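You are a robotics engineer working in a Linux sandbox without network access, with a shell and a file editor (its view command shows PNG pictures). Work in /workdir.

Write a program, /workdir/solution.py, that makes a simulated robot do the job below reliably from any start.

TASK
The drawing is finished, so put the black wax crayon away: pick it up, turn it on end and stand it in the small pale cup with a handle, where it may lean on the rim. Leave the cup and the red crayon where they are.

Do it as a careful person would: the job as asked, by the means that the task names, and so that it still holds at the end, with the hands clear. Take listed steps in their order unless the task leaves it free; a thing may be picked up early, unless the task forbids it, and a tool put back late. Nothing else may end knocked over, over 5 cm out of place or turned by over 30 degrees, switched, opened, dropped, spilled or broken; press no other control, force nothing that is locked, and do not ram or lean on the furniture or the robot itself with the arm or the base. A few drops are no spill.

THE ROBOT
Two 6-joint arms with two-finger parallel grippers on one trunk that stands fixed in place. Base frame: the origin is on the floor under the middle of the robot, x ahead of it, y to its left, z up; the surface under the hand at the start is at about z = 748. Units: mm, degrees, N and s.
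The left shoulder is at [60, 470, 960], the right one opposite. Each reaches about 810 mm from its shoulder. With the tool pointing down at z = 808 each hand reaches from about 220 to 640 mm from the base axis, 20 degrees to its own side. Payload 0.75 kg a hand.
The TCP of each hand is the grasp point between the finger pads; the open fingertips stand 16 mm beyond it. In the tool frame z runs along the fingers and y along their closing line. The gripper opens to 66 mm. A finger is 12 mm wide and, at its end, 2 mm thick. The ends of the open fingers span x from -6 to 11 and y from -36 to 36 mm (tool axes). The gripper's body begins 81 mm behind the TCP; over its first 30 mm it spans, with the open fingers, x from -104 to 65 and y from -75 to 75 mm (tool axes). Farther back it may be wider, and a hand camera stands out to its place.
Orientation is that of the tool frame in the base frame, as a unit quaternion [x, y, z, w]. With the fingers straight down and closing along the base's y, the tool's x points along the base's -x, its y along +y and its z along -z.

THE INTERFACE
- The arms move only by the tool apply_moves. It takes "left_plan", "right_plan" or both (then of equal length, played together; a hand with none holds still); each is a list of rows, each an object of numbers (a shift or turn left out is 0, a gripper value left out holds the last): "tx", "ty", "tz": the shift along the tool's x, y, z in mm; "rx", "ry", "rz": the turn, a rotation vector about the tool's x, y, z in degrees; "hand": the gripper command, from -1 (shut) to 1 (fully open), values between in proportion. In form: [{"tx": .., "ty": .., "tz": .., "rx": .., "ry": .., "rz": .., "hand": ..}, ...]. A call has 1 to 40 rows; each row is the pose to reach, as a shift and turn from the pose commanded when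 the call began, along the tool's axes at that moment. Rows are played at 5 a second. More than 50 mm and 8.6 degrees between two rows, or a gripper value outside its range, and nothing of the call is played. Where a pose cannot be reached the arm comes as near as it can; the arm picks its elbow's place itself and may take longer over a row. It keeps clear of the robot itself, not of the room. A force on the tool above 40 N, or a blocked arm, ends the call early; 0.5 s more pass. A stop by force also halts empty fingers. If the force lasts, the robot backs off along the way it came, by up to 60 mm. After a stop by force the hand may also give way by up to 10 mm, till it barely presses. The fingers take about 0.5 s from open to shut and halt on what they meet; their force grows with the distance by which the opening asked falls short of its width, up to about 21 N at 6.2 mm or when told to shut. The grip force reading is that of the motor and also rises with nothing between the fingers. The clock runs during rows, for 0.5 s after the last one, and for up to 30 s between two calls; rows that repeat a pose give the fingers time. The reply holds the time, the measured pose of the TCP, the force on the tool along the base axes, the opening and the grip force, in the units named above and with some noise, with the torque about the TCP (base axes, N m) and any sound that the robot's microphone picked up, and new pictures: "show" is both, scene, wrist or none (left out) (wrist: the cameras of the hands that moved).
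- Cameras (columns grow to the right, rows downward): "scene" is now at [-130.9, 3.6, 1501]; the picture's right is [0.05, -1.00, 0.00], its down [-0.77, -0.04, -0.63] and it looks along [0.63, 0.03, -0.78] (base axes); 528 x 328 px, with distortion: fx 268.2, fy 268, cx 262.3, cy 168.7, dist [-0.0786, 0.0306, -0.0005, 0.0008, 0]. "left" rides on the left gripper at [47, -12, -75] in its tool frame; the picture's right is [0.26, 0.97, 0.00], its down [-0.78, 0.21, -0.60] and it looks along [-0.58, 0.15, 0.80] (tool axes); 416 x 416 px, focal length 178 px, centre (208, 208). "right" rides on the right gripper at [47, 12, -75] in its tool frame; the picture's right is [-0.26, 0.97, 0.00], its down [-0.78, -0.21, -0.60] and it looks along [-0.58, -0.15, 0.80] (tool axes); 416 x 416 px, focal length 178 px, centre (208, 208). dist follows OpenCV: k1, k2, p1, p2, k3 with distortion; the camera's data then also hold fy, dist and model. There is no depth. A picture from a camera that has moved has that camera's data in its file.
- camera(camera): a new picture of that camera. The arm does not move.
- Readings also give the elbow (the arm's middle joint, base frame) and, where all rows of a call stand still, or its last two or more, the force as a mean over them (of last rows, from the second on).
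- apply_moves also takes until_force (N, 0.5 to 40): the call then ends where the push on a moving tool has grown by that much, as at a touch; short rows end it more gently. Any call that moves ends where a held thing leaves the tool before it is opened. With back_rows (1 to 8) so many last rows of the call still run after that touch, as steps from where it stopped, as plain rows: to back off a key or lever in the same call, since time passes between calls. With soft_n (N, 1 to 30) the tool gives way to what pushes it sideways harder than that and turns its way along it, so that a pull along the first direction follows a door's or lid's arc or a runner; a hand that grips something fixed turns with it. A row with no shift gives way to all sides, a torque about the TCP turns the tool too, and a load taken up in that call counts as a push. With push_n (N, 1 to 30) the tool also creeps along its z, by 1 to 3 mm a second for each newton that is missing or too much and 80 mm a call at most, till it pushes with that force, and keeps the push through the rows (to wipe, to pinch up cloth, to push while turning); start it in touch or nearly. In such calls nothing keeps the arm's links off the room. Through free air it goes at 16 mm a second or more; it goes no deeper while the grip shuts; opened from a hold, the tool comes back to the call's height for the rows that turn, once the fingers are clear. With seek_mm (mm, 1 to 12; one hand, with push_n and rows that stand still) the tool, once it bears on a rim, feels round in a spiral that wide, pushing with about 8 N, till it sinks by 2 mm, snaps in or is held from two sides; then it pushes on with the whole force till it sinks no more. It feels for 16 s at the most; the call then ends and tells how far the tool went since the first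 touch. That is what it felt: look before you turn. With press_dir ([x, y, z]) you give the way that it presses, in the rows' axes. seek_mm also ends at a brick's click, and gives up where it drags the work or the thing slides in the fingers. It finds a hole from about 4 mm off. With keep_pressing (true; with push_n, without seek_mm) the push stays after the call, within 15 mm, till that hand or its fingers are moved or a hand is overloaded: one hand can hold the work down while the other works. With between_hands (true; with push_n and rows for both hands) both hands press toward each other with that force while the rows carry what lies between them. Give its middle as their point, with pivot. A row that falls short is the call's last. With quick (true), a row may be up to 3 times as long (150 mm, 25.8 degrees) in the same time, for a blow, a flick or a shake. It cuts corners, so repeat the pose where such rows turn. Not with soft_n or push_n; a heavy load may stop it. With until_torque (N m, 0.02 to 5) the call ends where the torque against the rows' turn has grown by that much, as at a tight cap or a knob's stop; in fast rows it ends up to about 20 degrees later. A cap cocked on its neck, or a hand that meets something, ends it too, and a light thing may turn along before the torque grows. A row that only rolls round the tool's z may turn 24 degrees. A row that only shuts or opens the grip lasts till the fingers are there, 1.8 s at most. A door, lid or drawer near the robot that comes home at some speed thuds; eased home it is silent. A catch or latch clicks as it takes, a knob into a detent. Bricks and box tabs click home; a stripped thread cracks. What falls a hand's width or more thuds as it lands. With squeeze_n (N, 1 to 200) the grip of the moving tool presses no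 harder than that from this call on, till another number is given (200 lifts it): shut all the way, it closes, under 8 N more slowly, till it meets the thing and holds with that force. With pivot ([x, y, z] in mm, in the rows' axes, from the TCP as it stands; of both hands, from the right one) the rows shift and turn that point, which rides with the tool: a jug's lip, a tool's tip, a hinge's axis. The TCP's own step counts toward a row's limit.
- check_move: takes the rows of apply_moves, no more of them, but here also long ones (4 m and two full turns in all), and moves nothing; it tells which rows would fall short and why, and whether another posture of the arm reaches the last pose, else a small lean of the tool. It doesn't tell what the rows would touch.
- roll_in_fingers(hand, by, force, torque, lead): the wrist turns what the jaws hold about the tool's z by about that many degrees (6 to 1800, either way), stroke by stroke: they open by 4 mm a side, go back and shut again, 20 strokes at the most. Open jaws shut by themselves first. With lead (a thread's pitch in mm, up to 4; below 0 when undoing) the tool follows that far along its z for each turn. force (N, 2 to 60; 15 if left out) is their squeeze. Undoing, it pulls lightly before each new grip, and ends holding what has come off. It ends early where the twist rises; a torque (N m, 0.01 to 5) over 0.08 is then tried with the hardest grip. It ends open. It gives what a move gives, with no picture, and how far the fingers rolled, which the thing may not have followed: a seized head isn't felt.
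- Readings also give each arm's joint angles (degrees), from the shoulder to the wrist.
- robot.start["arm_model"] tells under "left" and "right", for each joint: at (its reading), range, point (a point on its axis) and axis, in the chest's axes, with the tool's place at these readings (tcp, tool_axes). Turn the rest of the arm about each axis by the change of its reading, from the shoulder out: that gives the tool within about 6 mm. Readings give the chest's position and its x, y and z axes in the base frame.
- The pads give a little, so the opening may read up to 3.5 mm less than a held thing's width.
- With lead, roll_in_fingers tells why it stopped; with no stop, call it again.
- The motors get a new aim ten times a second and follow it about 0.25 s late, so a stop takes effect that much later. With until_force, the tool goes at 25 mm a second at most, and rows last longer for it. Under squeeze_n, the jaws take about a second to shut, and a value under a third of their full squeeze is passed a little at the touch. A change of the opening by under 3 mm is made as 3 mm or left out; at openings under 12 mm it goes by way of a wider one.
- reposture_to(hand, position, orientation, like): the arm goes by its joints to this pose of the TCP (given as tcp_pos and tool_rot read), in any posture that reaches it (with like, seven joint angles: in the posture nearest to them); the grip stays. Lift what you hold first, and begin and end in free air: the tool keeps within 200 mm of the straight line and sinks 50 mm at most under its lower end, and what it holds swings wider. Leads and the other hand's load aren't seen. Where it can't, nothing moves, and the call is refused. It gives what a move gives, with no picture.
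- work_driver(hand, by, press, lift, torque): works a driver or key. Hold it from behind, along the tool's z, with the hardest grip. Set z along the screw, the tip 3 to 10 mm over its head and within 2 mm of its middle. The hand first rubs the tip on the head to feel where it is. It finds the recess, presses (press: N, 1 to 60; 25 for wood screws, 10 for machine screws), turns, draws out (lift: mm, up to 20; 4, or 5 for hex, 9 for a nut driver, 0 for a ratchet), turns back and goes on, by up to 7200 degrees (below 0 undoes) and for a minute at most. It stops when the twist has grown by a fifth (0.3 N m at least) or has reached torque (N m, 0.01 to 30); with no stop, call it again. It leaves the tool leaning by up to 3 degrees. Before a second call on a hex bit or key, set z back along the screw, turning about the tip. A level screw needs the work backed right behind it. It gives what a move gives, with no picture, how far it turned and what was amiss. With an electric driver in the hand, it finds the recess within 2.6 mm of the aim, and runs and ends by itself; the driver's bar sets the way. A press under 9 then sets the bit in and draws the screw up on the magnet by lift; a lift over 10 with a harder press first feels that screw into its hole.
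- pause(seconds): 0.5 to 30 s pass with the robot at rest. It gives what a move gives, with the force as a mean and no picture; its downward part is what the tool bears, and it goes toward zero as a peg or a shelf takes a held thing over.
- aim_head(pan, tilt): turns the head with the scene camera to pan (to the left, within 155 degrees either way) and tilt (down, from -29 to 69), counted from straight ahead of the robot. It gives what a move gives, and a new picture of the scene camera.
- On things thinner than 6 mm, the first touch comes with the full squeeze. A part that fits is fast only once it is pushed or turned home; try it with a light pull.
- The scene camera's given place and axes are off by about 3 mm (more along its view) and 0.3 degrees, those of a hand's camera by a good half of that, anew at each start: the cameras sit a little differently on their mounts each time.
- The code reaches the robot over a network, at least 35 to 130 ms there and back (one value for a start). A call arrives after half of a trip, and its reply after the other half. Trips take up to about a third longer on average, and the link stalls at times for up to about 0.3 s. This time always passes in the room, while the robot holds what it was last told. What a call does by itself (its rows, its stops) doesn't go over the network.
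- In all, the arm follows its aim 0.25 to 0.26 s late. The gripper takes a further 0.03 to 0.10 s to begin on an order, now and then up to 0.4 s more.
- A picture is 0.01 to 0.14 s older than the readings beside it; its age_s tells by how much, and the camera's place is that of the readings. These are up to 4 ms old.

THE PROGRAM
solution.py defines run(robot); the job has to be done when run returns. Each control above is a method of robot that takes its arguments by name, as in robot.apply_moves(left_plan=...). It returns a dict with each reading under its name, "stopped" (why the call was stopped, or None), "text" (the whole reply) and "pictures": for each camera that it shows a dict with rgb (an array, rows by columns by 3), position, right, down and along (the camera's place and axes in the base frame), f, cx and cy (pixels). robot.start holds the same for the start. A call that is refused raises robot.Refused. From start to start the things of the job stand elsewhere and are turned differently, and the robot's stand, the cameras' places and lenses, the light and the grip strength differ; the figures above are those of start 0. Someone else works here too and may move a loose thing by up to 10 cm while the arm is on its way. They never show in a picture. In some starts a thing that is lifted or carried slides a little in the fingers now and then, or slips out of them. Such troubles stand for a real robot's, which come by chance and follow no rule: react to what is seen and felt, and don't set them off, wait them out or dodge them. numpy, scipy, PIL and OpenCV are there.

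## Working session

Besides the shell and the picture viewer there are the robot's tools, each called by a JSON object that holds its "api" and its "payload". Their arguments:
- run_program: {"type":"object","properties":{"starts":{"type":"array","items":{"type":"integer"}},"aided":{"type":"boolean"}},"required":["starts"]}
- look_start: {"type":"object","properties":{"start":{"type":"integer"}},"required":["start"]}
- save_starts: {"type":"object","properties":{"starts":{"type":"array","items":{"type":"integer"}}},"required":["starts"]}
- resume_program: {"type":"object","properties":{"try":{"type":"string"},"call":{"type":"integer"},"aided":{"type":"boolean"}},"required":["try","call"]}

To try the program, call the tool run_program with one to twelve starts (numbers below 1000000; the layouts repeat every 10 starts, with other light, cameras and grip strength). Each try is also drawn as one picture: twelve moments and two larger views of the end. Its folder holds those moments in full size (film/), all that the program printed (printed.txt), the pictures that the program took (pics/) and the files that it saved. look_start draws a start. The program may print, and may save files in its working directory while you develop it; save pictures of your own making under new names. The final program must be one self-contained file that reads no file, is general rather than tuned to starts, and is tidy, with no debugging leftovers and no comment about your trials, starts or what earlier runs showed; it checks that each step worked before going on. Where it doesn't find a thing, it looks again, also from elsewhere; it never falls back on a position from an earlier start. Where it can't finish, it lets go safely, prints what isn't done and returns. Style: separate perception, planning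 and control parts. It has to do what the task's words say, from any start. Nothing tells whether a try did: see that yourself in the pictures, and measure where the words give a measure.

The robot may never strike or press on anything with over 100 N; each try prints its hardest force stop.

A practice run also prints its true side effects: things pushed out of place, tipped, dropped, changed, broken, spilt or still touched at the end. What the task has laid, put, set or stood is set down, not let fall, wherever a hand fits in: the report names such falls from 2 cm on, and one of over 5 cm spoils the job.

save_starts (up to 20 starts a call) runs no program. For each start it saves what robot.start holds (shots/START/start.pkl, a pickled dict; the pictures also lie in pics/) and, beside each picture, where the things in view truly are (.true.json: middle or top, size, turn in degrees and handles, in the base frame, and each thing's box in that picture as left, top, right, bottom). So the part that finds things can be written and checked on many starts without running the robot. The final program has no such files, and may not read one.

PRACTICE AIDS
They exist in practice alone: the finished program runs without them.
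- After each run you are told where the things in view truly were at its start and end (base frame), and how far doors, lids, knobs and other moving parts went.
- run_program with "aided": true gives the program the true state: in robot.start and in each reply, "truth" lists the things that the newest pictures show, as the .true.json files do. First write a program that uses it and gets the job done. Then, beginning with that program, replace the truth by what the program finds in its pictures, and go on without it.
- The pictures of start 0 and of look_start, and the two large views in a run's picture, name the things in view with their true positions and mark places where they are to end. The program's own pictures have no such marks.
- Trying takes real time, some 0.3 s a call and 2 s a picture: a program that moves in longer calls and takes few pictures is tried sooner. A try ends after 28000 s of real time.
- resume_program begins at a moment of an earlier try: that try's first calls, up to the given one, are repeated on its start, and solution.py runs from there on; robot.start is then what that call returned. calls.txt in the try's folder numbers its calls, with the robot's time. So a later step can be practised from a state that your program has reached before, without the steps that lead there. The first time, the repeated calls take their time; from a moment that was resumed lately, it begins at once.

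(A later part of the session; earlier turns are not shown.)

```bash
cd /workdir; ls; ls dev runs | head -100; wc -l dev/p*.py; cat dev/p0_head.py
```

```text
dev
pics
runs
shots
solution.py
start0
tmp
dev:
build.sh
e1.py
e2.py
e3.py
e4.py
e5.py
e6.py
final.sh
lib0.py
logs.py
mont.py
p0_head.py
p1_see.py
p1_see_v010.py
p1_see_v020.py
p1_see_v021.py
p2_plan.py
p2_plan_old.py
p2_plan_v010.py
p2_plan_v013.py
p2_plan_v020.py
p2_plan_v021.py
p3_act.py
p3_act_v010.py
p3_act_v013.py
p3_act_v020.py
p3_act_v021.py
p8_collect.py
p8_drag.py
p8_hooks.py
p8_hooks2.py
p9_dev.py
stub.py
t_59.py
t_base.py
t_cover.py
t_cr.py
t_cup.py
t_cup2.py
t_cups.py
t_data.py
t_dbg.py
t_end.py
t_false.py
t_false2.py
t_feat.py
t_fing.py
t_hand.py
t_hand1.py
t_hand2.py
t_in.py
t_lag.py
t_len.py
t_len2.py
t_log.py
t_mc.py
t_mc2.py
t_mc3.py
t_miss.py
t_moves.py
t_neg.py
t_off.py
t_one.py
t_plan.py
t_red.py
t_s13.py
t_scene.py
t_scout.py
t_survey.py
t_tab.py
t_tr.py
t_vis.py
t_w.py

runs:
002_start0
003_start0
003_start2
003_start4
004_start1
004_start10
004_start11
004_start12
004_start2
004_start3
004_start4
004_start5
004_start6
004_start7
004_start8
004_start9
005_start0
006_start0
009_start3
010_start13
010_start14
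010_start15
010_start16
010_start17
    57 dev/p0_head.py
   389 dev/p1_see.py
   376 dev/p1_see_v010.py
   386 dev/p1_see_v020.py
   388 dev/p1_see_v021.py
   404 dev/p2_plan.py
   250 dev/p2_plan_old.py
   346 dev/p2_plan_v010.py
   362 dev/p2_plan_v013.py
   370 dev/p2_plan_v020.py
   374 dev/p2_plan_v021.py
   403 dev/p3_act.py
   343 dev/p3_act_v010.py
   372 dev/p3_act_v013.py
   382 dev/p3_act_v020.py
   393 dev/p3_act_v021.py
     7 dev/p8_collect.py
    19 dev/p8_drag.py
    45 dev/p8_hooks.py
    45 dev/p8_hooks2.py
    48 dev/p9_dev.py
  5759 total
"""Stand the black wax crayon in the espresso cup.

The crayon is pinched near one end with the hand leaning, turned on end by
swinging the hand over, and lowered into the cup under the hand's camera.

Perception finds the things in pictures, planning chooses poses and paths, and
control moves the arms and checks each step. Units are mm, degrees and N, in
the base frame unless stated otherwise.
"""
from contextlib import suppress
from dataclasses import dataclass, replace
from functools import cache

import cv2
import numpy as np
from scipy import ndimage, optimize
from scipy.spatial.transform import Rotation

UP = np.array([0.0, 0.0, 1.0])
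TABLE_Z = 748.0
DECK_FRONT_X, DECK_BOTTOM_Z, DECK_TOP_Z = 175.0, 790.0, 835.0   # the plate that carries the arms

CRAYON_LENGTH, CRAYON_RADIUS = 83.0, 5.5
CUP_HEIGHT, CUP_DEPTH, CUP_RADIUS, CUP_HANDLE_REACH = 58.0, 50.0, 30.0, 66.0

FULL_OPENING = 66.0
FINGER_END = 16.0                           # beyond the TCP
FINGER_HALF_WIDTH = 6.0


def unit(vector):
    return vector / np.linalg.norm(vector, axis=-1, keepdims=True)


def level(heading):
    """The level unit vector that points along a heading."""
    angle = np.radians(heading)
    return np.stack([np.cos(angle), np.sin(angle), np.zeros_like(angle)], -1)


def heading_of(vector):
    return np.degrees(np.arctan2(vector[..., 1], vector[..., 0]))


def wrap(angle):
    """The same angle between -180 and 180."""
    return (angle + 180.0) % 360.0 - 180.0


def axis_turn(old, new):
    """The smaller turn between two headings of a thing whose ends count alike."""
    return wrap(2 * (new - old)) / 2


def grid(*ranges):
    """Every combination of values from the ranges, one to a row."""
    return np.stack(np.meshgrid(*ranges, indexing="ij"), -1).reshape(-1, len(ranges))
```

```bash
cd /workdir; cat dev/p1_see.py
```

```text
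# ---------------------------------------------------------------- perception

TABLE_AREA = ((150.0, 625.0), (-560.0, 560.0))      # x and y ranges in which things are sought
RIM_RINGS = ((29.3, 1.5), (25.7, 1.0))              # radius, and depth under the cup's top
HANDLE_LINE = ((50, 10), (57, 14), (60, 22), (57, 31))      # likewise
CUP_FOOT_ROUNDING = 12.0


@dataclass
class Crayon:
    """A crayon that lies on the table."""
    centre: np.ndarray
    heading: float

    @property
    def ends(self):
        half = level(self.heading) * CRAYON_LENGTH / 2
        return self.centre - half, self.centre + half

    def is_near(self, other, distance, angle):
        turn = axis_turn(self.heading, other.heading)
        return np.linalg.norm(self.centre - other.centre) < distance and abs(turn) < angle


@dataclass
class Cup:
    """The middle of the cup's top, its axis, and its handle's heading where that is known."""
    rim: np.ndarray
    axis: np.ndarray
    handle: float = None


@dataclass
class Layout:
    """The cup and the black crayon (None while not found), and the crayons that are to stay put."""
    cup: Cup
    crayon: Crayon
    others: list


class View:
    """A picture with its camera."""

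    def __init__(self, picture):
        self.rgb = np.asarray(picture["rgb"], np.float32) / 255.0
        self.position = np.asarray(picture["position"], float)
        self.axes = np.array([picture["right"], picture["down"], picture["along"]], float)
        self.focal = np.array([picture["f"], picture.get("fy", picture["f"])], float)
        self.centre = np.array([picture["cx"], picture["cy"]], float) - 0.5
        self.dist = np.asarray(picture.get("dist", np.zeros(5)), float)
        self.hidden = np.zeros(self.rgb.shape[:2], bool)
        self.brightness = cv2.GaussianBlur(self.rgb[..., 0], (0, 0), 0.6)

    def project(self, points):
        """The pixels at which the points appear."""
        seen = (points - self.position) @ self.axes.T
        flat = np.clip(seen[..., :2] / np.maximum(seen[..., 2:], 1.0), -20.0, 20.0)
        if self.dist.any():
            k1, k2, p1, p2, k3 = self.dist
            x, y = flat[..., 0], flat[..., 1]
            r2 = np.minimum(x * x + y * y, 2.0)
            gain = 1 + r2 * (k1 + r2 * (k2 + r2 * k3))
            flat = np.stack([x * gain + 2 * p1 * x * y + p2 * (r2 + 2 * x * x),
                             y * gain + 2 * p2 * x * y + p1 * (r2 + 2 * y * y)], -1)
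        return flat * self.focal + self.centre

    def rays(self, pixels):
        flat = (np.reshape(pixels, (-1, 1, 2)) - self.centre) / self.focal
        flat = cv2.undistortPoints(flat, np.eye(3), self.dist)[:, 0]
        return np.c_[flat, np.ones(len(flat))] @ self.axes

    def on_level(self, pixels, z):
        """The points at that height which appear at the pixels."""
        rays = self.rays(pixels)
        return self.position + rays * (z - self.position[2]) / np.minimum(rays[:, 2:], -1e-3)

    def sample(self, image, points, outside=np.nan):
        """The values of a one-channel image where the points appear."""
        pixels = self.project(points)
        return ndimage.map_coordinates(image, [pixels[..., 1], pixels[..., 0]], order=1, cval=outside)

    def hide(self, points, border=3):
        """Marks what lies behind the convex hull of the points as unseen."""
        hull = cv2.convexHull(np.round(self.project(points)).astype(np.int32))
        mask = np.zeros(self.hidden.shape, np.uint8)
        cv2.fillConvexPoly(mask, hull, 1)
        cv2.polylines(mask, [hull], True, 1, 2 * border)
        self.hidden |= mask > 0

    @property
    def warmth(self):
        """How orange each pixel is: high on the wood, low on the cup."""
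        red, blue = self.rgb[..., 0], self.rgb[..., 2]
        return (red - blue) / (red + blue + 0.08)


def finger_hulls(opening):
    """Convex parts that cover the two fingers, in the tool frame."""
    blade = [(-6, 0, 16), (6, 0, 16), (-6, 2, 16), (6, 2, 16),
             (-15, 0, -48), (16, 0, -48), (-15, 26, -27), (16, 26, -27)]
    root = [(x, y, z) for x in (-15, 18)
            for y, z in ((2, -48), (18, -28), (34, -28), (44, -48), (44, -72), (6, -72))]
    return [(np.array(part, float) + (0, opening / 2, 0)) * (1, side, 1)
            for part in (blade, root) for side in (-1, 1)]


def find_crayons(view, size_slack):
    """The black and the red crayons that lie in full view, as two lists.

    Their distance is taken from the table's height; size_slack is the share by
    which a black one's length may then differ from the true one.
    """
    across = 2 * CRAYON_RADIUS * view.focal[0] / max(view.position[2] - TABLE_Z, 60.0)     # in pixels
    close_by = across > 7
    smooth = cv2.GaussianBlur(view.rgb, (0, 0), max(0.7, across / 12))
    red, green = smooth[..., 0], smooth[..., 1]
    kernel = np.ones((2 * int(1.2 * across + 3) + 1,) * 2, np.uint8)

    def against_surroundings(channel):
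        return channel / (cv2.morphologyEx(channel, cv2.MORPH_CLOSE, kernel) + 0.01)

    warm = view.warmth > max(0.3 * np.quantile(view.warmth, 0.9), 0.07)
    wood_level = np.median(np.r_[red[warm & (red > 0.25)], 1.0])
    wood = red > np.where(warm, 0.3, 0.9) * wood_level      # glare takes its colour
    hue = (green + 0.03) / (red + 0.03)
    is_red = (against_surroundings(hue) < 0.75) & (hue < 0.58) & (red > 0.3 * wood_level)
    is_dark = (against_surroundings(red) < (0.45 if close_by else 0.55)) | (red < 0.3 * wood_level)
    is_black = (red - green < 0.28 * wood_level) & ~is_red
    black = []
    if close_by:
        core = ndimage.binary_opening(is_dark & (cv2.blur(view.warmth, (3, 3)) < 0.33), np.ones((3, 3)))
        without_shadows = ndimage.binary_dilation(core, iterations=3, mask=is_dark)
        black = lying_sticks(view, without_shadows, is_black, wood, size_slack)
    return (black or lying_sticks(view, is_dark, is_black, wood, size_slack),
            lying_sticks(view, is_red, red - green > 0.22 * wood_level, wood, 0.6))


def lying_sticks(view, mask, colour, wood, size_slack):
    """The blobs of a mask with a crayon's shape, that colour and lighter wood around, as points on the table."""
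    labels, _ = ndimage.label(mask & ~view.hidden, np.ones((3, 3)))
    sizes = np.bincount(labels.ravel())
    unseen = ndimage.binary_dilation(view.hidden, border_value=1)
    found = []
    for index in np.flatnonzero((sizes >= 15) & (sizes < 8000)):
        blob = labels == index
        points = view.on_level(np.argwhere(blob)[:, ::-1], TABLE_Z + CRAYON_RADIUS)
        middle, along, ahead = long_axis(points)
        length, width = np.ptp(ahead), np.sqrt(12) * np.std((points - middle) @ np.cross(UP, along))
        inside = all(low < value < high for value, (low, high) in zip(middle, TABLE_AREA))
        if not (inside and abs(length / CRAYON_LENGTH - 1) < size_slack and 4.0 < width < 0.3 * length):
            continue
        around = ndimage.binary_dilation(blob, iterations=5) & ~ndimage.binary_dilation(blob, iterations=2)
        lighter_wood = wood & (view.rgb[..., 1] > 1.5 * np.median(view.rgb[blob, 1]))
        if not unseen[blob].any() and colour[blob].mean() > 0.5 and lighter_wood[around & ~unseen].mean() > 0.6:
            found.append(points)
    return found


def long_axis(points):
    """The points' middle, their main direction, and their places along it."""
    middle = points.mean(0)
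    along = np.linalg.svd(points - middle, full_matrices=False)[2][0]
    return middle, along, (points - middle) @ along


def crayon_at(points, eye):
    """The crayon that covers these points of the table, and its apparent length."""
    middle, along, ahead = long_axis(points)
    aside = (points - middle) @ np.cross(UP, along)
    ends = np.array([ahead.min(), ahead.max()])
    widths = [np.ptp(aside[np.abs(ahead - end) < 0.08 * np.ptp(ahead)]) for end in ends]
    blunt = int(np.argmax(widths))      # this end's face, seen at a slant, adds to the length
    ray = middle + ends[blunt] * along - eye
    ends[blunt] -= np.sign(ends[blunt]) * min(CRAYON_RADIUS * abs(ray @ along / ray[2]), 4.0)
    return Crayon(middle + ends.mean() * along, float(heading_of(along))), np.ptp(ends)


def crayons_from_afar(view):
    """The black crayons (the one of the truest length first) and the red ones on the table."""
    black, red = ([crayon_at(points, view.position) for points in sticks] for sticks in find_crayons(view, 0.35))
    black.sort(key=lambda found: abs(found[1] - CRAYON_LENGTH))
    return [crayon for crayon, _ in black], [crayon for crayon, _ in red]


def crayon_close_by(view):
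    """The black crayon under a hand's camera, with its distance taken from its length, or None."""
    sticks = find_crayons(view, 0.25)[0]
    if not sticks:
        return None
    crayon, length = min((crayon_at(points, view.position) for points in sticks),
                         key=lambda found: abs(found[1] - CRAYON_LENGTH))
    length += 1.5 * (view.position[2] - TABLE_Z) / view.focal[0]    # what blur takes off the point
    return replace(crayon, centre=view.position + (crayon.centre - view.position) * CRAYON_LENGTH / length)


def stick_profile(view, start, direction, distances):
    """The brightness along a line in space, and on the darker side of a crayon lying on that line."""
    points = start + distances[:, None] * direction
    aside = unit(np.cross(direction, start - view.position))

    def darkest(offsets):
        return np.min([view.sample(view.brightness, points + offset * aside) for offset in offsets], 0)

    return darkest((-2.0, -1.0, 0.0, 1.0, 2.0)), darkest((-10.0, 10.0))


def free_length(view, pinch, direction):
    """How far a held crayon is seen to stand out from the pinch, or None."""
    distances = np.arange(18.0, CRAYON_LENGTH + 10.0, 0.5)
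    on, beside = stick_profile(view, pinch, direction, distances)
    black = np.quantile(on[:40], 0.4)
    contrast = np.nan_to_num(beside - black)
    present = np.nan_to_num(1.0 - 2.0 * np.clip((on - black) / np.maximum(contrast, 0.05), 0, 1))
    evidence = np.cumsum(present * np.clip(contrast / 0.15, 0, 1))
    last = int(np.argmax(evidence))
    ends_in_view = evidence[last] - evidence[last:].min() > 2.0
    return distances[last] if black < 0.35 and evidence[last] > 8.0 and ends_in_view else None


class Edges:
    """How strongly a view shows an edge at each pixel and in each direction."""

    DIRECTIONS = 12
    UNSEEN = 0.22

    def __init__(self, view, spread):
        self.view = view
        image = cv2.GaussianBlur(np.sqrt(view.rgb + 0.02), (0, 0), 0.7)
        gx, gy = (cv2.Sobel(image, cv2.CV_32F, *order, scale=0.125) for order in ((1, 0), (0, 1)))
        xx, xy, yy = ((a * b).sum(-1) for a, b in ((gx, gx), (gx, gy), (gy, gy)))
        layers = []
        for angle in np.linspace(0, np.pi, self.DIRECTIONS + 1):
            cos, sin = float(np.cos(angle)), float(np.sin(angle))
            along = np.maximum(cos * cos * xx + 2 * cos * sin * xy + sin * sin * yy, 0)
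            strength = np.maximum(np.sqrt(np.maximum(xx + yy - along, 0)) - 1.5 * np.sqrt(along), 0)
            layer = np.where(view.hidden, np.float32(self.UNSEEN), strength / (strength + 0.025))
            layers.append(cv2.GaussianBlur(layer, (0, 0), spread))
        self.layers = np.array(layers)

    def along(self, points, tangents):
        """The strength, from 0 to 1, of edges that run along the tangents where the points appear."""
        pixels = self.view.project(points)
        step = self.view.project(points + tangents) - pixels
        layer = np.arctan2(step[..., 1], step[..., 0]) % np.pi * self.DIRECTIONS / np.pi
        return ndimage.map_coordinates(self.layers, [layer, pixels[..., 1], pixels[..., 0]],
                                       order=1, cval=self.UNSEEN)


def cup_contours(rims, axis, eye, count):
    """Points and tangents on the rim's two rings (first) and on the outline of each cup."""
    to_eye = eye - rims
    flat = to_eye - np.outer(to_eye @ axis, axis)
    near = unit(flat)[:, None]
    aside = np.cross(axis, near)
    rims = rims[:, None]

    def spokes(angles):
        cos, sin = np.cos(angles)[..., None], np.sin(angles)[..., None]
        return cos * near + sin * aside, cos * aside - sin * near

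    outward, round_about = spokes(np.linspace(0, 2 * np.pi, count, endpoint=False)[None])
    points = [rims + radius * outward - depth * axis for radius, depth in RIM_RINGS]
    tangents = [round_about] * len(RIM_RINGS)

    flank = np.arccos(np.minimum(CUP_RADIUS / np.linalg.norm(flat, axis=1), 1.0))[:, None]
    depths = np.linspace(8.0, CUP_HEIGHT - CUP_FOOT_ROUNDING, count // 4)[:, None]
    for side in (-1, 1):
        points.append(rims + CUP_RADIUS * spokes(side * flank)[0] - depths * axis)
        tangents.append(np.broadcast_to(axis, points[-1].shape))

    outward, round_about = spokes(flank * np.linspace(-0.85, 0.85, count // 3))
    core = rims + (CUP_RADIUS - CUP_FOOT_ROUNDING) * outward - (CUP_HEIGHT - CUP_FOOT_ROUNDING) * axis
    points.append(core + CUP_FOOT_ROUNDING * unit(np.cross(round_about, eye - core)))
    tangents.append(round_about)
    return np.concatenate(points, 1), np.concatenate(tangents, 1)


def cup_fit(edges, rims, axis, count):
    """How well the edges bear out a cup at each of the rims."""
    return edges.along(*cup_contours(rims, axis, edges.view.position, count)).mean(1)


def best_apart(points, scores, distance, count):
    """The best points, each at least that distance from the better ones."""
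    chosen = []
    scores = scores.copy()
    while len(chosen) < count and np.isfinite(scores).any():
        chosen.append(points[np.argmax(scores)])
        scores[np.linalg.norm(points - chosen[-1], axis=1) < distance] = -np.inf
    return chosen


def find_cups(view):
    """What may be the cup: pale things amid the wood that have its outline, the likeliest first."""
    places = grid(*(np.arange(low + 30, high - 30, 5.0) for low, high in TABLE_AREA), [TABLE_Z + CUP_HEIGHT])
    circle = level(np.arange(0.0, 360.0, 30.0))
    mouth, surroundings = np.r_[16 * circle[::2], 8 * circle[1::4]], 62 * circle - 40 * UP

    def against_table(image):
        on_table = view.sample(np.where(view.hidden, np.nan, image), places - CUP_HEIGHT * UP)
        return image / max(np.quantile(np.r_[on_table[np.isfinite(on_table)], 0.0], 0.6), 0.1)

    warmth, orange = against_table(view.warmth), against_table(view.rgb[..., 0] - view.rgb[..., 2])
    warmth[view.hidden] = 1.0
    edges = Edges(view, 0.6)

    def score(rims):
        pale = 1.0 - view.sample(warmth, rims[:, None] + mouth, 1.0).mean(1)
        amid_wood = np.quantile(view.sample(orange, rims[:, None] + surroundings, 0.0), 0.5, axis=1)
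        scores = np.clip(pale / 0.45, 0.0, 1.0) * np.clip(amid_wood / 0.35, 0.0, 1.0)
        likely = scores > 0.2
        scores[likely] *= cup_fit(edges, rims[likely], UP, 24)
        return scores * likely

    nearby = grid(np.arange(-4.0, 5.0), np.arange(-4.0, 5.0), [0.0])
    rims = np.concatenate([rim + nearby for rim in best_apart(places, score(places), 15.0, 8)])
    scores = score(rims)
    scores[scores < 0.22] = -np.inf
    return [Cup(rim, UP, handle_heading(view, rim)) for rim in best_apart(rims, scores, 40.0, 3)]


def handle_heading(view, rim):
    """Where a pale arc stands out from the wood beside the cup, or None."""
    headings = np.arange(0.0, 360.0, 5.0)

    def arcs(image, turn):
        return np.stack([view.sample(image, rim + radius * level(headings + turn) - depth * UP, 0.0)
                         for radius, depth in HANDLE_LINE], 1).mean(1)

    blue = view.rgb[..., 2] - 0.4 * view.rgb[..., 0]
    contrast = arcs(blue, 0.0) - np.maximum(arcs(blue, -16.0), arcs(blue, 16.0))
    best = np.argmax(contrast)
    rival = contrast[np.abs(wrap(headings - headings[best])) > 30].max()
    return headings[best] if contrast[best] > 0.03 + 1.5 * max(rival, 0.0) else None


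def track_cup(view, guess, reach):
    """The cup within reach of a guess, seen from close by, or None."""
    toward = unit(guess.rim - view.position)
    distance = np.linalg.norm(guess.rim - view.position)
    aside = unit(np.cross(toward, UP))
    step = 2.5 * distance / view.focal[0]
    sideways = np.arange(-reach, reach + step, step)
    offsets = grid(sideways, sideways, np.linspace(-0.6, 0.6, 2 * int(reach / 10) + 3) * reach)
    rims = guess.rim + offsets @ np.array([aside, np.cross(aside, toward), toward])
    coarse, fine = Edges(view, 2.0), Edges(view, 0.8)

    def cup_at(values):
        return values[:3], unit(guess.axis + np.r_[values[3:], 0.0] / 40.0)

    def misfit(values, edges):
        rim, axis = cup_at(values)
        strayed = np.sum(np.square((rim - guess.rim) / reach)) + np.sum(np.square((axis - UP) / 0.1))
        return 0.006 * strayed - cup_fit(edges, rim[None], axis, 48)[0]

    fits = []
    for rim in best_apart(rims, cup_fit(coarse, rims, guess.axis, 16), 6.0, 5):
        values = np.r_[rim, 0.0, 0.0]
        for edges, size in ((coarse, 3.0), (fine, 1.5)):
            simplex = values + np.r_[np.zeros((1, 5)), size * np.eye(5)]
            fit = optimize.minimize(misfit, values, (edges,), "Nelder-Mead",
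                                    options=dict(initial_simplex=simplex, xatol=0.15, fatol=1e-3))
            values = fit.x
        fits.append(fit)
    rim, axis = cup_at(min(fits, key=lambda fit: fit.fun).x)

    points, tangents = (part[0, :96] for part in cup_contours(rim[None], axis, view.position, 48))
    seen = view.sample(view.hidden.astype(np.float32), points, 1.0) < 0.5
    support = fine.along(points, tangents)[seen]
    if seen.mean() < 0.3 or support.mean() < 0.36 or np.quantile(support, 0.25) < 0.2:
        return None
    return replace(guess, rim=rim, axis=axis)


def stands_in_cup(view, cup):
    """Whether a black stick is seen to rise out of the cup's mouth."""
    def ring(radius, step):
        return radius * level(np.arange(0.0, 360.0, step))

    def darkness(foot, passage):
        on, beside = stick_profile(view, passage, unit(passage - foot), np.arange(-8.0, 17.0, 1.5))
        return np.nan_to_num(np.clip(1.0 - (on + 0.02) / (beside + 1e-3), 0.0, 1.0)).mean()

    middle = np.zeros((1, 3))
    feet = cup.rim - CUP_DEPTH * cup.axis + np.r_[middle, ring(19.0, 30.0)]
    passages = cup.rim + np.r_[middle, ring(9.0, 15.0), ring(18.0, 15.0)]
    return any(darkness(foot, passage) > 0.5 for foot in feet for passage in passages)
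```

```bash
cd /workdir; cat dev/p2_plan.py
```

```text
# ------------------------------------------------------------------ planning

GRIP_INSET = 15.0           # crayon left sticking out behind the pinch
PICK_TILT = 28.0            # of the hand on the table, where there is room for it
PICK_OPENING, RELEASE_OPENING = 40.0, 22.0
RAKE_GAP = 16.0             # between the fingertips and the crayon's axis, before the stroke
STROKE_LENGTHS, STROKE_TILTS = (40.0, 75.0), (-35.0, -25.0, -12.0, 0.0, 15.0)
LOOK_DISTANCE = 95.0
PASSAGE_OFFSET = 13.0       # of the crayon from the middle of the cup's mouth, away from the hand
INSERTION_STAGES = {        # the crayon's end over the rim, short of its place in the cup, and aside from it
    "afar": (24, 80, 35), "beside": (20, 35, 0), "over": (12, 0, 0), "inside": (-15, 0, 0), "deep": (-35, 0, 0)}
FLATTEST_TILT = -67.0       # at which the fingers still clear the cup's rim
TRAVEL_HEIGHTS = TABLE_Z + np.array([100.0, 135.0, 175.0, 240.0])
CHAIRS_X, CHAIRS_Y = 540.0, 280.0               # chair backs may stand beyond both, on either side
FLOWERS_X, FLOWERS_Z = (680.0, 565.0), (930.0, 1130.0)      # the front of the vase, and of the blooms over it


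def tool_axes(heading, tilt):
    """Axes of a tool whose x lies over heading and whose fingers swing by tilt toward it."""
    ahead = level(heading)
    sin, cos = np.sin(np.radians(tilt))[..., None], np.cos(np.radians(tilt))[..., None]
    x, z = cos * ahead + sin * UP, sin * ahead - cos * UP
    return np.stack([x, np.cross(z, x), z], -1)


@dataclass
class Pose:
    """A pose of the TCP with the fingers' closing line level."""
    position: np.ndarray
    heading: float
    tilt: float

    @property
    def axes(self):
        return tool_axes(self.heading, self.tilt)

    def shifted(self, shift):
        return replace(self, position=self.position + shift)

    def raised_to(self, z):
        return self.shifted(UP * max(z - self.position[2], 0.0))

    def following(self, old, new):
        """The pose that stands to a new sighting of the crayon as this one does to the old."""
        turn = axis_turn(old.heading, new.heading)
        offset = Rotation.from_euler("z", turn, degrees=True).apply(self.position - old.centre)
        return Pose(new.centre + offset, self.heading + turn, self.tilt)

    def is_like(self, other):
        return (np.linalg.norm(self.position - other.position) < 20.0
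                and abs(wrap(self.heading - other.heading)) < 15.0 and abs(self.tilt - other.tilt) < 4.0)

    def as_row(self):
        return np.r_[self.position, self.heading, self.tilt]


@dataclass
class Hold:
    """The crayon in the fingers: where it is pinched and where its free end is, in the tool frame."""
    pinch: np.ndarray
    end: np.ndarray

    @classmethod
    def as_picked(cls, tilt):
        """The hold on a crayon taken from the table by a hand with that tilt."""
        pinch = fingertip_corner(tilt) + CRAYON_RADIUS * tool_axes(0.0, tilt)[2]
        return cls(pinch, pinch + (CRAYON_LENGTH - GRIP_INSET) * tool_axes(0.0, tilt)[0])

    @property
    def length(self):
        return np.linalg.norm(self.end - self.pinch)

    @property
    def direction(self):
        return unit(self.end - self.pinch)

    @property
    def pitch(self):
        """The crayon's angle from the tool's x toward the fingertips."""
        return np.degrees(np.arctan2(self.direction[2], self.direction[0]))

    def as_seen(self, eye, length):
        """The hold whose free end the eye sees in line with the point that far out along this one.

        Sliding and turning look alike from there. They share a gain in length;
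        a loss is mostly put down to turning, since the crayon doesn't slide uphill.
        """
        eye = eye * (1.0, 0.0, 1.0)
        ray = unit(self.pinch + length * self.direction - eye)
        nearest = eye + ((self.pinch - eye) @ ray) * ray
        free = self.length + max(0.5 * (length - self.length), -4.0)
        beyond = np.sqrt(max(free ** 2 - np.sum((nearest - self.pinch) ** 2), 0.0))
        return replace(self, end=nearest + beyond * ray)

    def outline(self):
        return np.concatenate([end + 7.5 * np.r_[np.eye(3), -np.eye(3)] for end in (self.pinch, self.end)])


@dataclass
class Stroke:
    """A move of the fingertips along the table, toward the hand's heading, that takes the crayon into the open."""
    length: float
    pinched: bool
    outcome: Crayon


def fingertip_corner(tilt):
    """The corner of the fingertips that meets the table first, in the tool frame."""
    return np.array([-FINGER_HALF_WIDTH * np.sign(tilt), 0.0, FINGER_END])


def grasp_pose(crayon, heading, tilt, offset=GRIP_INSET - CRAYON_LENGTH / 2):
    """The pose that pinches a lying crayon that far ahead of its middle, as seen along the heading."""
    ahead = level(crayon.heading) * np.sign(level(crayon.heading) @ level(heading))
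    pinch = crayon.centre + offset * ahead
    return Pose(pinch - tool_axes(heading, tilt) @ Hold.as_picked(tilt).pinch, heading, tilt)


def rake_pose(crayon, heading, tilt):
    """The pose with both fingertips on the table behind a crayon, to draw it along the heading."""
    spot = crayon.centre - RAKE_GAP * level(heading) - CRAYON_RADIUS * UP
    return Pose(spot - tool_axes(heading, tilt) @ np.array([0.0, 0.0, FINGER_END + 3.0]), heading, tilt)


def look_pose(pose):
    """A pose over one on the table, from which the hand's camera sees the crayon there."""
    return pose.shifted(-LOOK_DISTANCE * tool_axes(pose.heading, pose.tilt - 6.0)[:, 2])


def insertion_pose(cup, hold, heading, tilt):
    """The pose in which the held crayon stands on the cup's floor, just short of the rim that it is to lean on."""
    axes = tool_axes(heading, tilt)
    down = axes @ hold.direction
    passage = cup.rim - PASSAGE_OFFSET * level(heading)
    return Pose(passage + CUP_DEPTH * down / -(down @ cup.axis) - axes @ hold.end, heading, tilt)


def insertion_stages(cup, insertion):
    """The poses that lead to an insertion, in order and by name."""
    back = level(insertion.heading)
    aside = np.cross(UP, back) * np.sign(np.cross(UP, back)[0])
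    return {name: insertion.shifted((CUP_DEPTH + over) * cup.axis + short * back + off * aside)
            for name, (over, short, off) in INSERTION_STAGES.items()}


def retreat_poses(insertion):
    """The way out of the cup: straight up until the fingertips are clear of the rim, then back."""
    return [insertion.shifted(25.0 * UP), insertion.shifted(30.0 * UP - 45.0 * insertion.axes[:, 2])]


def park_pose(shoulder):
    """A pose that leaves the table open to the head's camera and to the other arm."""
    return Pose(np.array([320.0, 0.92 * shoulder[1], 1000.0]), 180.0, 0.0)


def scouting_poses(shoulder):
    """Poses from which the hand's camera sees the arm's half of the table, also under the deck."""
    side = np.sign(shoulder[1])
    return [Pose(np.array([x, side * y, 930.0]), side * heading, tilt) for x, y, heading, tilt in
            ((400, 120, -90, 30), (450, 120, 0, 30), (450, 240, 0, 30), (400, 300, 0, 15))]


def sample_path(poses, step=30.0, turn=6.0):
    """Rows (x, y, z, heading, tilt) along straight legs through the poses."""
    keys = [pose.as_row() for pose in poses]
    rows = [keys[0]]
    for start, end in zip(keys, keys[1:]):
        change = end - start
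        count = int(np.ceil(max(np.linalg.norm(change[:3]) / step, np.hypot(*change[3:]) / turn)))
        rows += [start + change * (i + 1) / count for i in range(count)]
    return np.array(rows)


class Kinematics:
    """Closed-form inverse kinematics of an arm, with the elbow up and the wrist bent down."""

    def __init__(self, model, chest):
        points = np.array(model["point"])
        upper_arm = points[3] - points[1]
        self.shoulder = points[1] + chest
        self.upper = np.linalg.norm(upper_arm)
        self.fore = np.linalg.norm(points[5] - points[3])
        self.hand = np.linalg.norm(model["tcp"] - points[5])
        outward = np.cross(model["axis"][1], UP)
        self.kink = np.degrees(np.arctan2(upper_arm @ outward, upper_arm[2])) - model["at"][1]
        self.limits = np.delete(np.array(model["range"], float), 2, axis=0)
        self.limits[2, 0] = self.kink + 14.0    # short of full stretch
        self.limits[4, 0] = 6.0                 # short of a straight wrist

    def solve(self, positions, axes):
        """Joint angles, wrist points and elbow points for a series of tool poses."""
        tool_x, tool_z = axes[..., 0], axes[..., 2]
        wrist = positions - self.hand * tool_z
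        span = wrist - self.shoulder
        length = np.linalg.norm(span, axis=-1)
        swing = heading_of(span)
        bend = np.arccos(np.clip((length ** 2 - self.upper ** 2 - self.fore ** 2)
                                 / (2 * self.upper * self.fore), -1, 1))
        lift = np.arccos(span[:, 2] / length) - np.arctan2(
            self.fore * np.sin(bend), self.upper + self.fore * np.cos(bend))
        elbow = self.shoulder + self.upper * (np.sin(lift)[:, None] * level(swing) + np.cos(lift)[:, None] * UP)
        forearm = unit(wrist - elbow)
        side = level(swing + 90.0)
        pitch = np.arccos(np.clip((forearm * tool_z).sum(-1), -1, 1))
        roll = np.arctan2((tool_z * side).sum(-1), (tool_z * np.cross(side, forearm)).sum(-1))
        hinge = unit(np.cross(forearm, tool_z) + 1e-9 * side)
        spin = np.arctan2((tool_x * hinge).sum(-1), (tool_x * np.cross(hinge, tool_z)).sum(-1))
        joints = np.c_[swing, np.degrees(lift) - self.kink, np.degrees(bend) + self.kink,
                       np.degrees(np.c_[roll, pitch, spin])]
        return joints, wrist, elbow

    def margin(self, joints):
        """Degrees left to the nearest joint limit; negative where a joint would have to jump.

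        The elbow's count half, as a nearly stretched arm is hard to steer.
        """
        if len(joints) > 1 and np.abs(np.diff(joints, axis=0)).max() > 30.0:
            return -90.0
        return min(((joints - self.limits[:, 0]) * (1, 1, 0.5, 1, 1, 1)).min(), (self.limits[:, 1] - joints).min())


def hand_outline(opening, hold):
    """Points on the fingers and what they hold (first) and on the gripper's body, in the tool frame."""
    sections = ((FINGER_END, (-6, 6), 2), (0, (-8, 10), 11), (-28, (-12, 16), 30), (-55, (-15, 18), 44))
    fingers = [(x, side * (opening / 2 + thickness), z)
               for z, edges, thickness in sections for x in edges for side in (-1, 1)]
    if hold is not None:
        fingers += [hold.end + 8.0 * hold.direction, (hold.end + hold.pinch) / 2]
    rail = grid((-36, 0, 36), np.linspace(-75, 75, 7), (-81, -111))
    camera = grid((35, 65), (-25, 0, 25), (-62, -100))
    rear = grid((-104, -70), (-38, 0, 38), (-81, -140))
    return np.array(fingers, float), np.r_[rail, camera, rear]


def box_distance(sideways, upward):
    """Distance to a solid, from how far a point lies beyond its side and over its top."""
    return np.hypot(np.maximum(sideways, 0), np.maximum(upward, 0)) + np.minimum(np.maximum(sideways, upward), 0)


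def segment_distance(points, start, end):
    along = np.clip((points - start) @ (end - start) / np.sum((end - start) ** 2), 0, 1)
    return np.linalg.norm(points - start - along[..., None] * (end - start), axis=-1)


def furniture_distance(points):
    """How far the points are from the robot's deck, the chairs and the flowers."""
    x, y, z = np.moveaxis(points, -1, 0)
    return np.min([box_distance(x - DECK_FRONT_X, np.maximum(z - DECK_TOP_Z, DECK_BOTTOM_Z - z)),
                   box_distance(CHAIRS_X - x, CHAIRS_Y - np.abs(y)),
                   np.interp(z, FLOWERS_Z, FLOWERS_X) - x], 0)


def ranked(options):
    """The feasible ones of the (cost, ...) options, the cheapest first."""
    return sorted((option for option in options if np.isfinite(option[0])), key=lambda option: option[0])


class Planner:
    """Chooses poses and paths for one arm among the things of a layout."""

    def __init__(self, kinematics, layout, tried=()):
        self.kinematics, self.layout, self.tried = kinematics, layout, tried

    def staleness(self, pose):
        """A cost for a pose that has been tried already, so that a new try goes another way."""
        return 5.0 * sum(pose.is_like(other) for other in self.tried)

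    def thing_distance(self, points, with_cup=True):
        """How far the points are from the furniture and from the things that are to stay where they are."""
        distances = [furniture_distance(points)]
        distances += [segment_distance(points, *other.ends) - CRAYON_RADIUS for other in self.layout.others]
        cup = self.layout.cup
        if with_cup and cup is not None:
            flat = points[..., :2] - cup.rim[:2]
            beside = np.linalg.norm(flat, axis=-1) - (CUP_HANDLE_REACH if cup.handle is None else CUP_RADIUS)
            if cup.handle is not None:
                handle_end = (CUP_HANDLE_REACH - 8) * level(cup.handle)[:2]
                beside = np.minimum(beside, segment_distance(flat, np.zeros(2), handle_end) - 10)
            distances.append(box_distance(beside, points[..., 2] - TABLE_Z - CUP_HEIGHT))
        return np.min(distances, 0)

    def strain(self, poses, opening, hold=None, into_cup=False, room=34.0):
        """A cost for going through the poses that grows as room runs out; inf where there is none."""
        rows = sample_path(poses)
        positions, axes = rows[:, :3], tool_axes(rows[:, 3], rows[:, 4])
        joints, wrist, elbow = self.kinematics.solve(positions, axes)
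        margin = self.kinematics.margin(joints)
        if margin < 2.0:
            return np.inf
        fingers, body = (positions[:, None] + np.einsum("nij,kj->nki", axes, points)
                         for points in hand_outline(opening, hold))
        links = np.stack([wrist + share * (end - wrist) for end, share in
                          ((positions, 0.25), (elbow, 0.0), (elbow, 0.25), (elbow, 0.5))], 1)
        gap = self.thing_distance(fingers, not into_cup).min() + 12.0
        if hold is not None:
            gap = min(gap, fingers[..., 2].min() - TABLE_Z)
        for points, radius in ((body, 0.0), (links, 50.0)):
            gap = min(gap, self.thing_distance(points).min() - radius, points[..., 2].min() - TABLE_Z - radius)
        if gap < 10.0:
            return np.inf
        return (max(0.0, 20.0 - margin) / 4.5) ** 2 + (7.0 * max(0.0, 1.0 - gap / room)) ** 2

    def can_lift(self, crayon, grasp):
        """Whether the crayon rises from that grasp without catching on anything, such as the cup's handle."""
        lift = np.linspace(0.15, 1.0, 7)[:, None] * (look_pose(grasp).position - grasp.position)
        return self.thing_distance(np.linspace(*crayon.ends, 9)[:, None] + lift).min() > CRAYON_RADIUS

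    def grasps(self, crayon):
        """Ways to pinch a lying crayon, as ranked (cost, pose)."""
        options = []
        for way in (0.0, 180.0):
            for tilt, tilt_cost in ((PICK_TILT, 0.0), (22.0, 1.0), (15.0, 4.0), (8.0, 9.0)):
                for skew in (0.0, -8.0, 8.0):
                    pose = grasp_pose(crayon, crayon.heading + way + skew, tilt)
                    cost = self.strain([look_pose(pose), pose.shifted(35 * UP), pose], PICK_OPENING)
                    if self.can_lift(crayon, pose):
                        options.append((cost + tilt_cost + abs(skew) / 3 + self.staleness(pose), pose))
        return ranked(options)

    def stroke_cost(self, pose, stroke):
        """The cost of coming down at a pose and making a stroke from there."""
        if self.thing_distance(np.linspace(*stroke.outcome.ends, 5)).min() < 12.0:
            return np.inf
        poses = [look_pose(pose), pose.shifted(35 * UP), pose, pose.shifted(stroke.length * level(pose.heading))]
        return self.strain(poses, PICK_OPENING) + self.staleness(pose)

    def rakes(self, crayon):
        """Ways to roll a lying crayon sideways with the open fingers, as ranked (cost, pose, stroke)."""
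        options = []
        for side, skew, length, tilt in grid((-90, 90), (-20, 0, 20), STROKE_LENGTHS, STROKE_TILTS):
            heading = crayon.heading + side + skew
            pose = rake_pose(crayon, heading, tilt)
            stroke = Stroke(length, False, Crayon(crayon.centre + (length - 5.0) * level(heading), heading + 90.0))
            options.append((self.stroke_cost(pose, stroke) + abs(skew) / 5, pose, stroke))
        return ranked(options)

    def drags(self, crayon):
        """Ways to pinch a lying crayon by one end and pull it out lengthwise, as ranked (cost, pose, stroke)."""
        options = []
        for way, end, length, tilt in grid((0, 180), (-1, 1), STROKE_LENGTHS, STROKE_TILTS):
            pose = grasp_pose(crayon, crayon.heading + way, tilt, end * CRAYON_LENGTH / 4)
            outcome = replace(crayon, centre=crayon.centre + end * length * level(pose.heading))
            stroke = Stroke(end * length, True, outcome)
            options.append((self.stroke_cost(pose, stroke), pose, stroke))
        return ranked(options)

    def insertions(self, hold):
        """Ways to stand the held crayon in the cup, as ranked (cost, pose)."""
        cup = self.layout.cup
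        options = []
        for heading in heading_of(self.kinematics.shoulder - cup.rim) + np.arange(-120.0, 121.0, 10.0):
            for lean, lean_cost in ((8.0, 0.0), (12.0, 0.7), (17.0, 2.0), (22.0, 4.0)):
                pose = insertion_pose(cup, hold, heading, max(hold.pitch - 90.0 + lean, FLATTEST_TILT))
                cost = self.strain([*insertion_stages(cup, pose).values(), pose], RELEASE_OPENING, into_cup=True)
                options.append((cost + lean_cost + self.staleness(pose), pose))
        return ranked(options)

    def layings(self, hold):
        """Ways to lay the held crayon down in the open, within reach of both arms, as ranked (cost, pose)."""
        options = []
        for x, y, heading in grid((310.0, 360.0, 410.0), np.linspace(-150, 150, 7), np.linspace(90, 270, 5)):
            crayon = Crayon(np.array([x, y, TABLE_Z + CRAYON_RADIUS]), heading)
            pose = grasp_pose(crayon, heading, np.clip(hold.pitch, 8.0, PICK_TILT))
            if self.thing_distance(np.linspace(*crayon.ends, 5)).min() > 35.0:
                cost = self.strain([look_pose(pose), pose], PICK_OPENING)
                options.append((cost + np.hypot(x - 340.0, y) / 30.0, pose))
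        return ranked(options)

    def route(self, start, goal, opening, hold=None):
        """Poses that lead from start up, across the table and down to goal, or None."""
        options = []
        for height, laps, inset in grid(TRAVEL_HEIGHTS, (0.0, -360.0, 360.0), (0.0, 0.3)):
            end = replace(goal, heading=start.heading + wrap(goal.heading - start.heading) + laps)
            shift = inset * (end.position - start.position)
            crossing = [start.shifted(shift).raised_to(height), end.shifted(-shift).raised_to(height)]
            for tilt in (None, 0.0, start.tilt, goal.tilt):
                poses = [pose if tilt is None else replace(pose, tilt=tilt) for pose in crossing] + [end]
                length = len(sample_path([start, *poses], step=15.0))
                options.append((self.strain([start, *poses], opening, hold, room=60.0) + length / 4.0, poses))
        options = ranked(options)
        return options[0][1] if options else None


def ways_to_fetch(planners, crayon):
    """Ranked (cost, side, pose, stroke): grasps, whose stroke is None, and strokes that make room for one."""
    @cache
    def insertion_cost(side, tilt):
        return min([cost for cost, _ in planners[side].insertions(Hold.as_picked(tilt))], default=30.0)

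    def grasps(lying):
        return ranked((cost + insertion_cost(side, pose.tilt), side, pose, None)
                      for side, planner in planners.items() for cost, pose in planner.grasps(lying))

    def least(options):
        return options[0][0] if options else 60.0

    options = grasps(crayon)
    if least(options) > 15.0:
        options += [(12.0 + cost + least(grasps(stroke.outcome)), side, pose, stroke)
                    for side, planner in planners.items()
                    for cost, pose, stroke in planner.rakes(crayon)[:12] + planner.drags(crayon)[:6]]
    return ranked(options)
```

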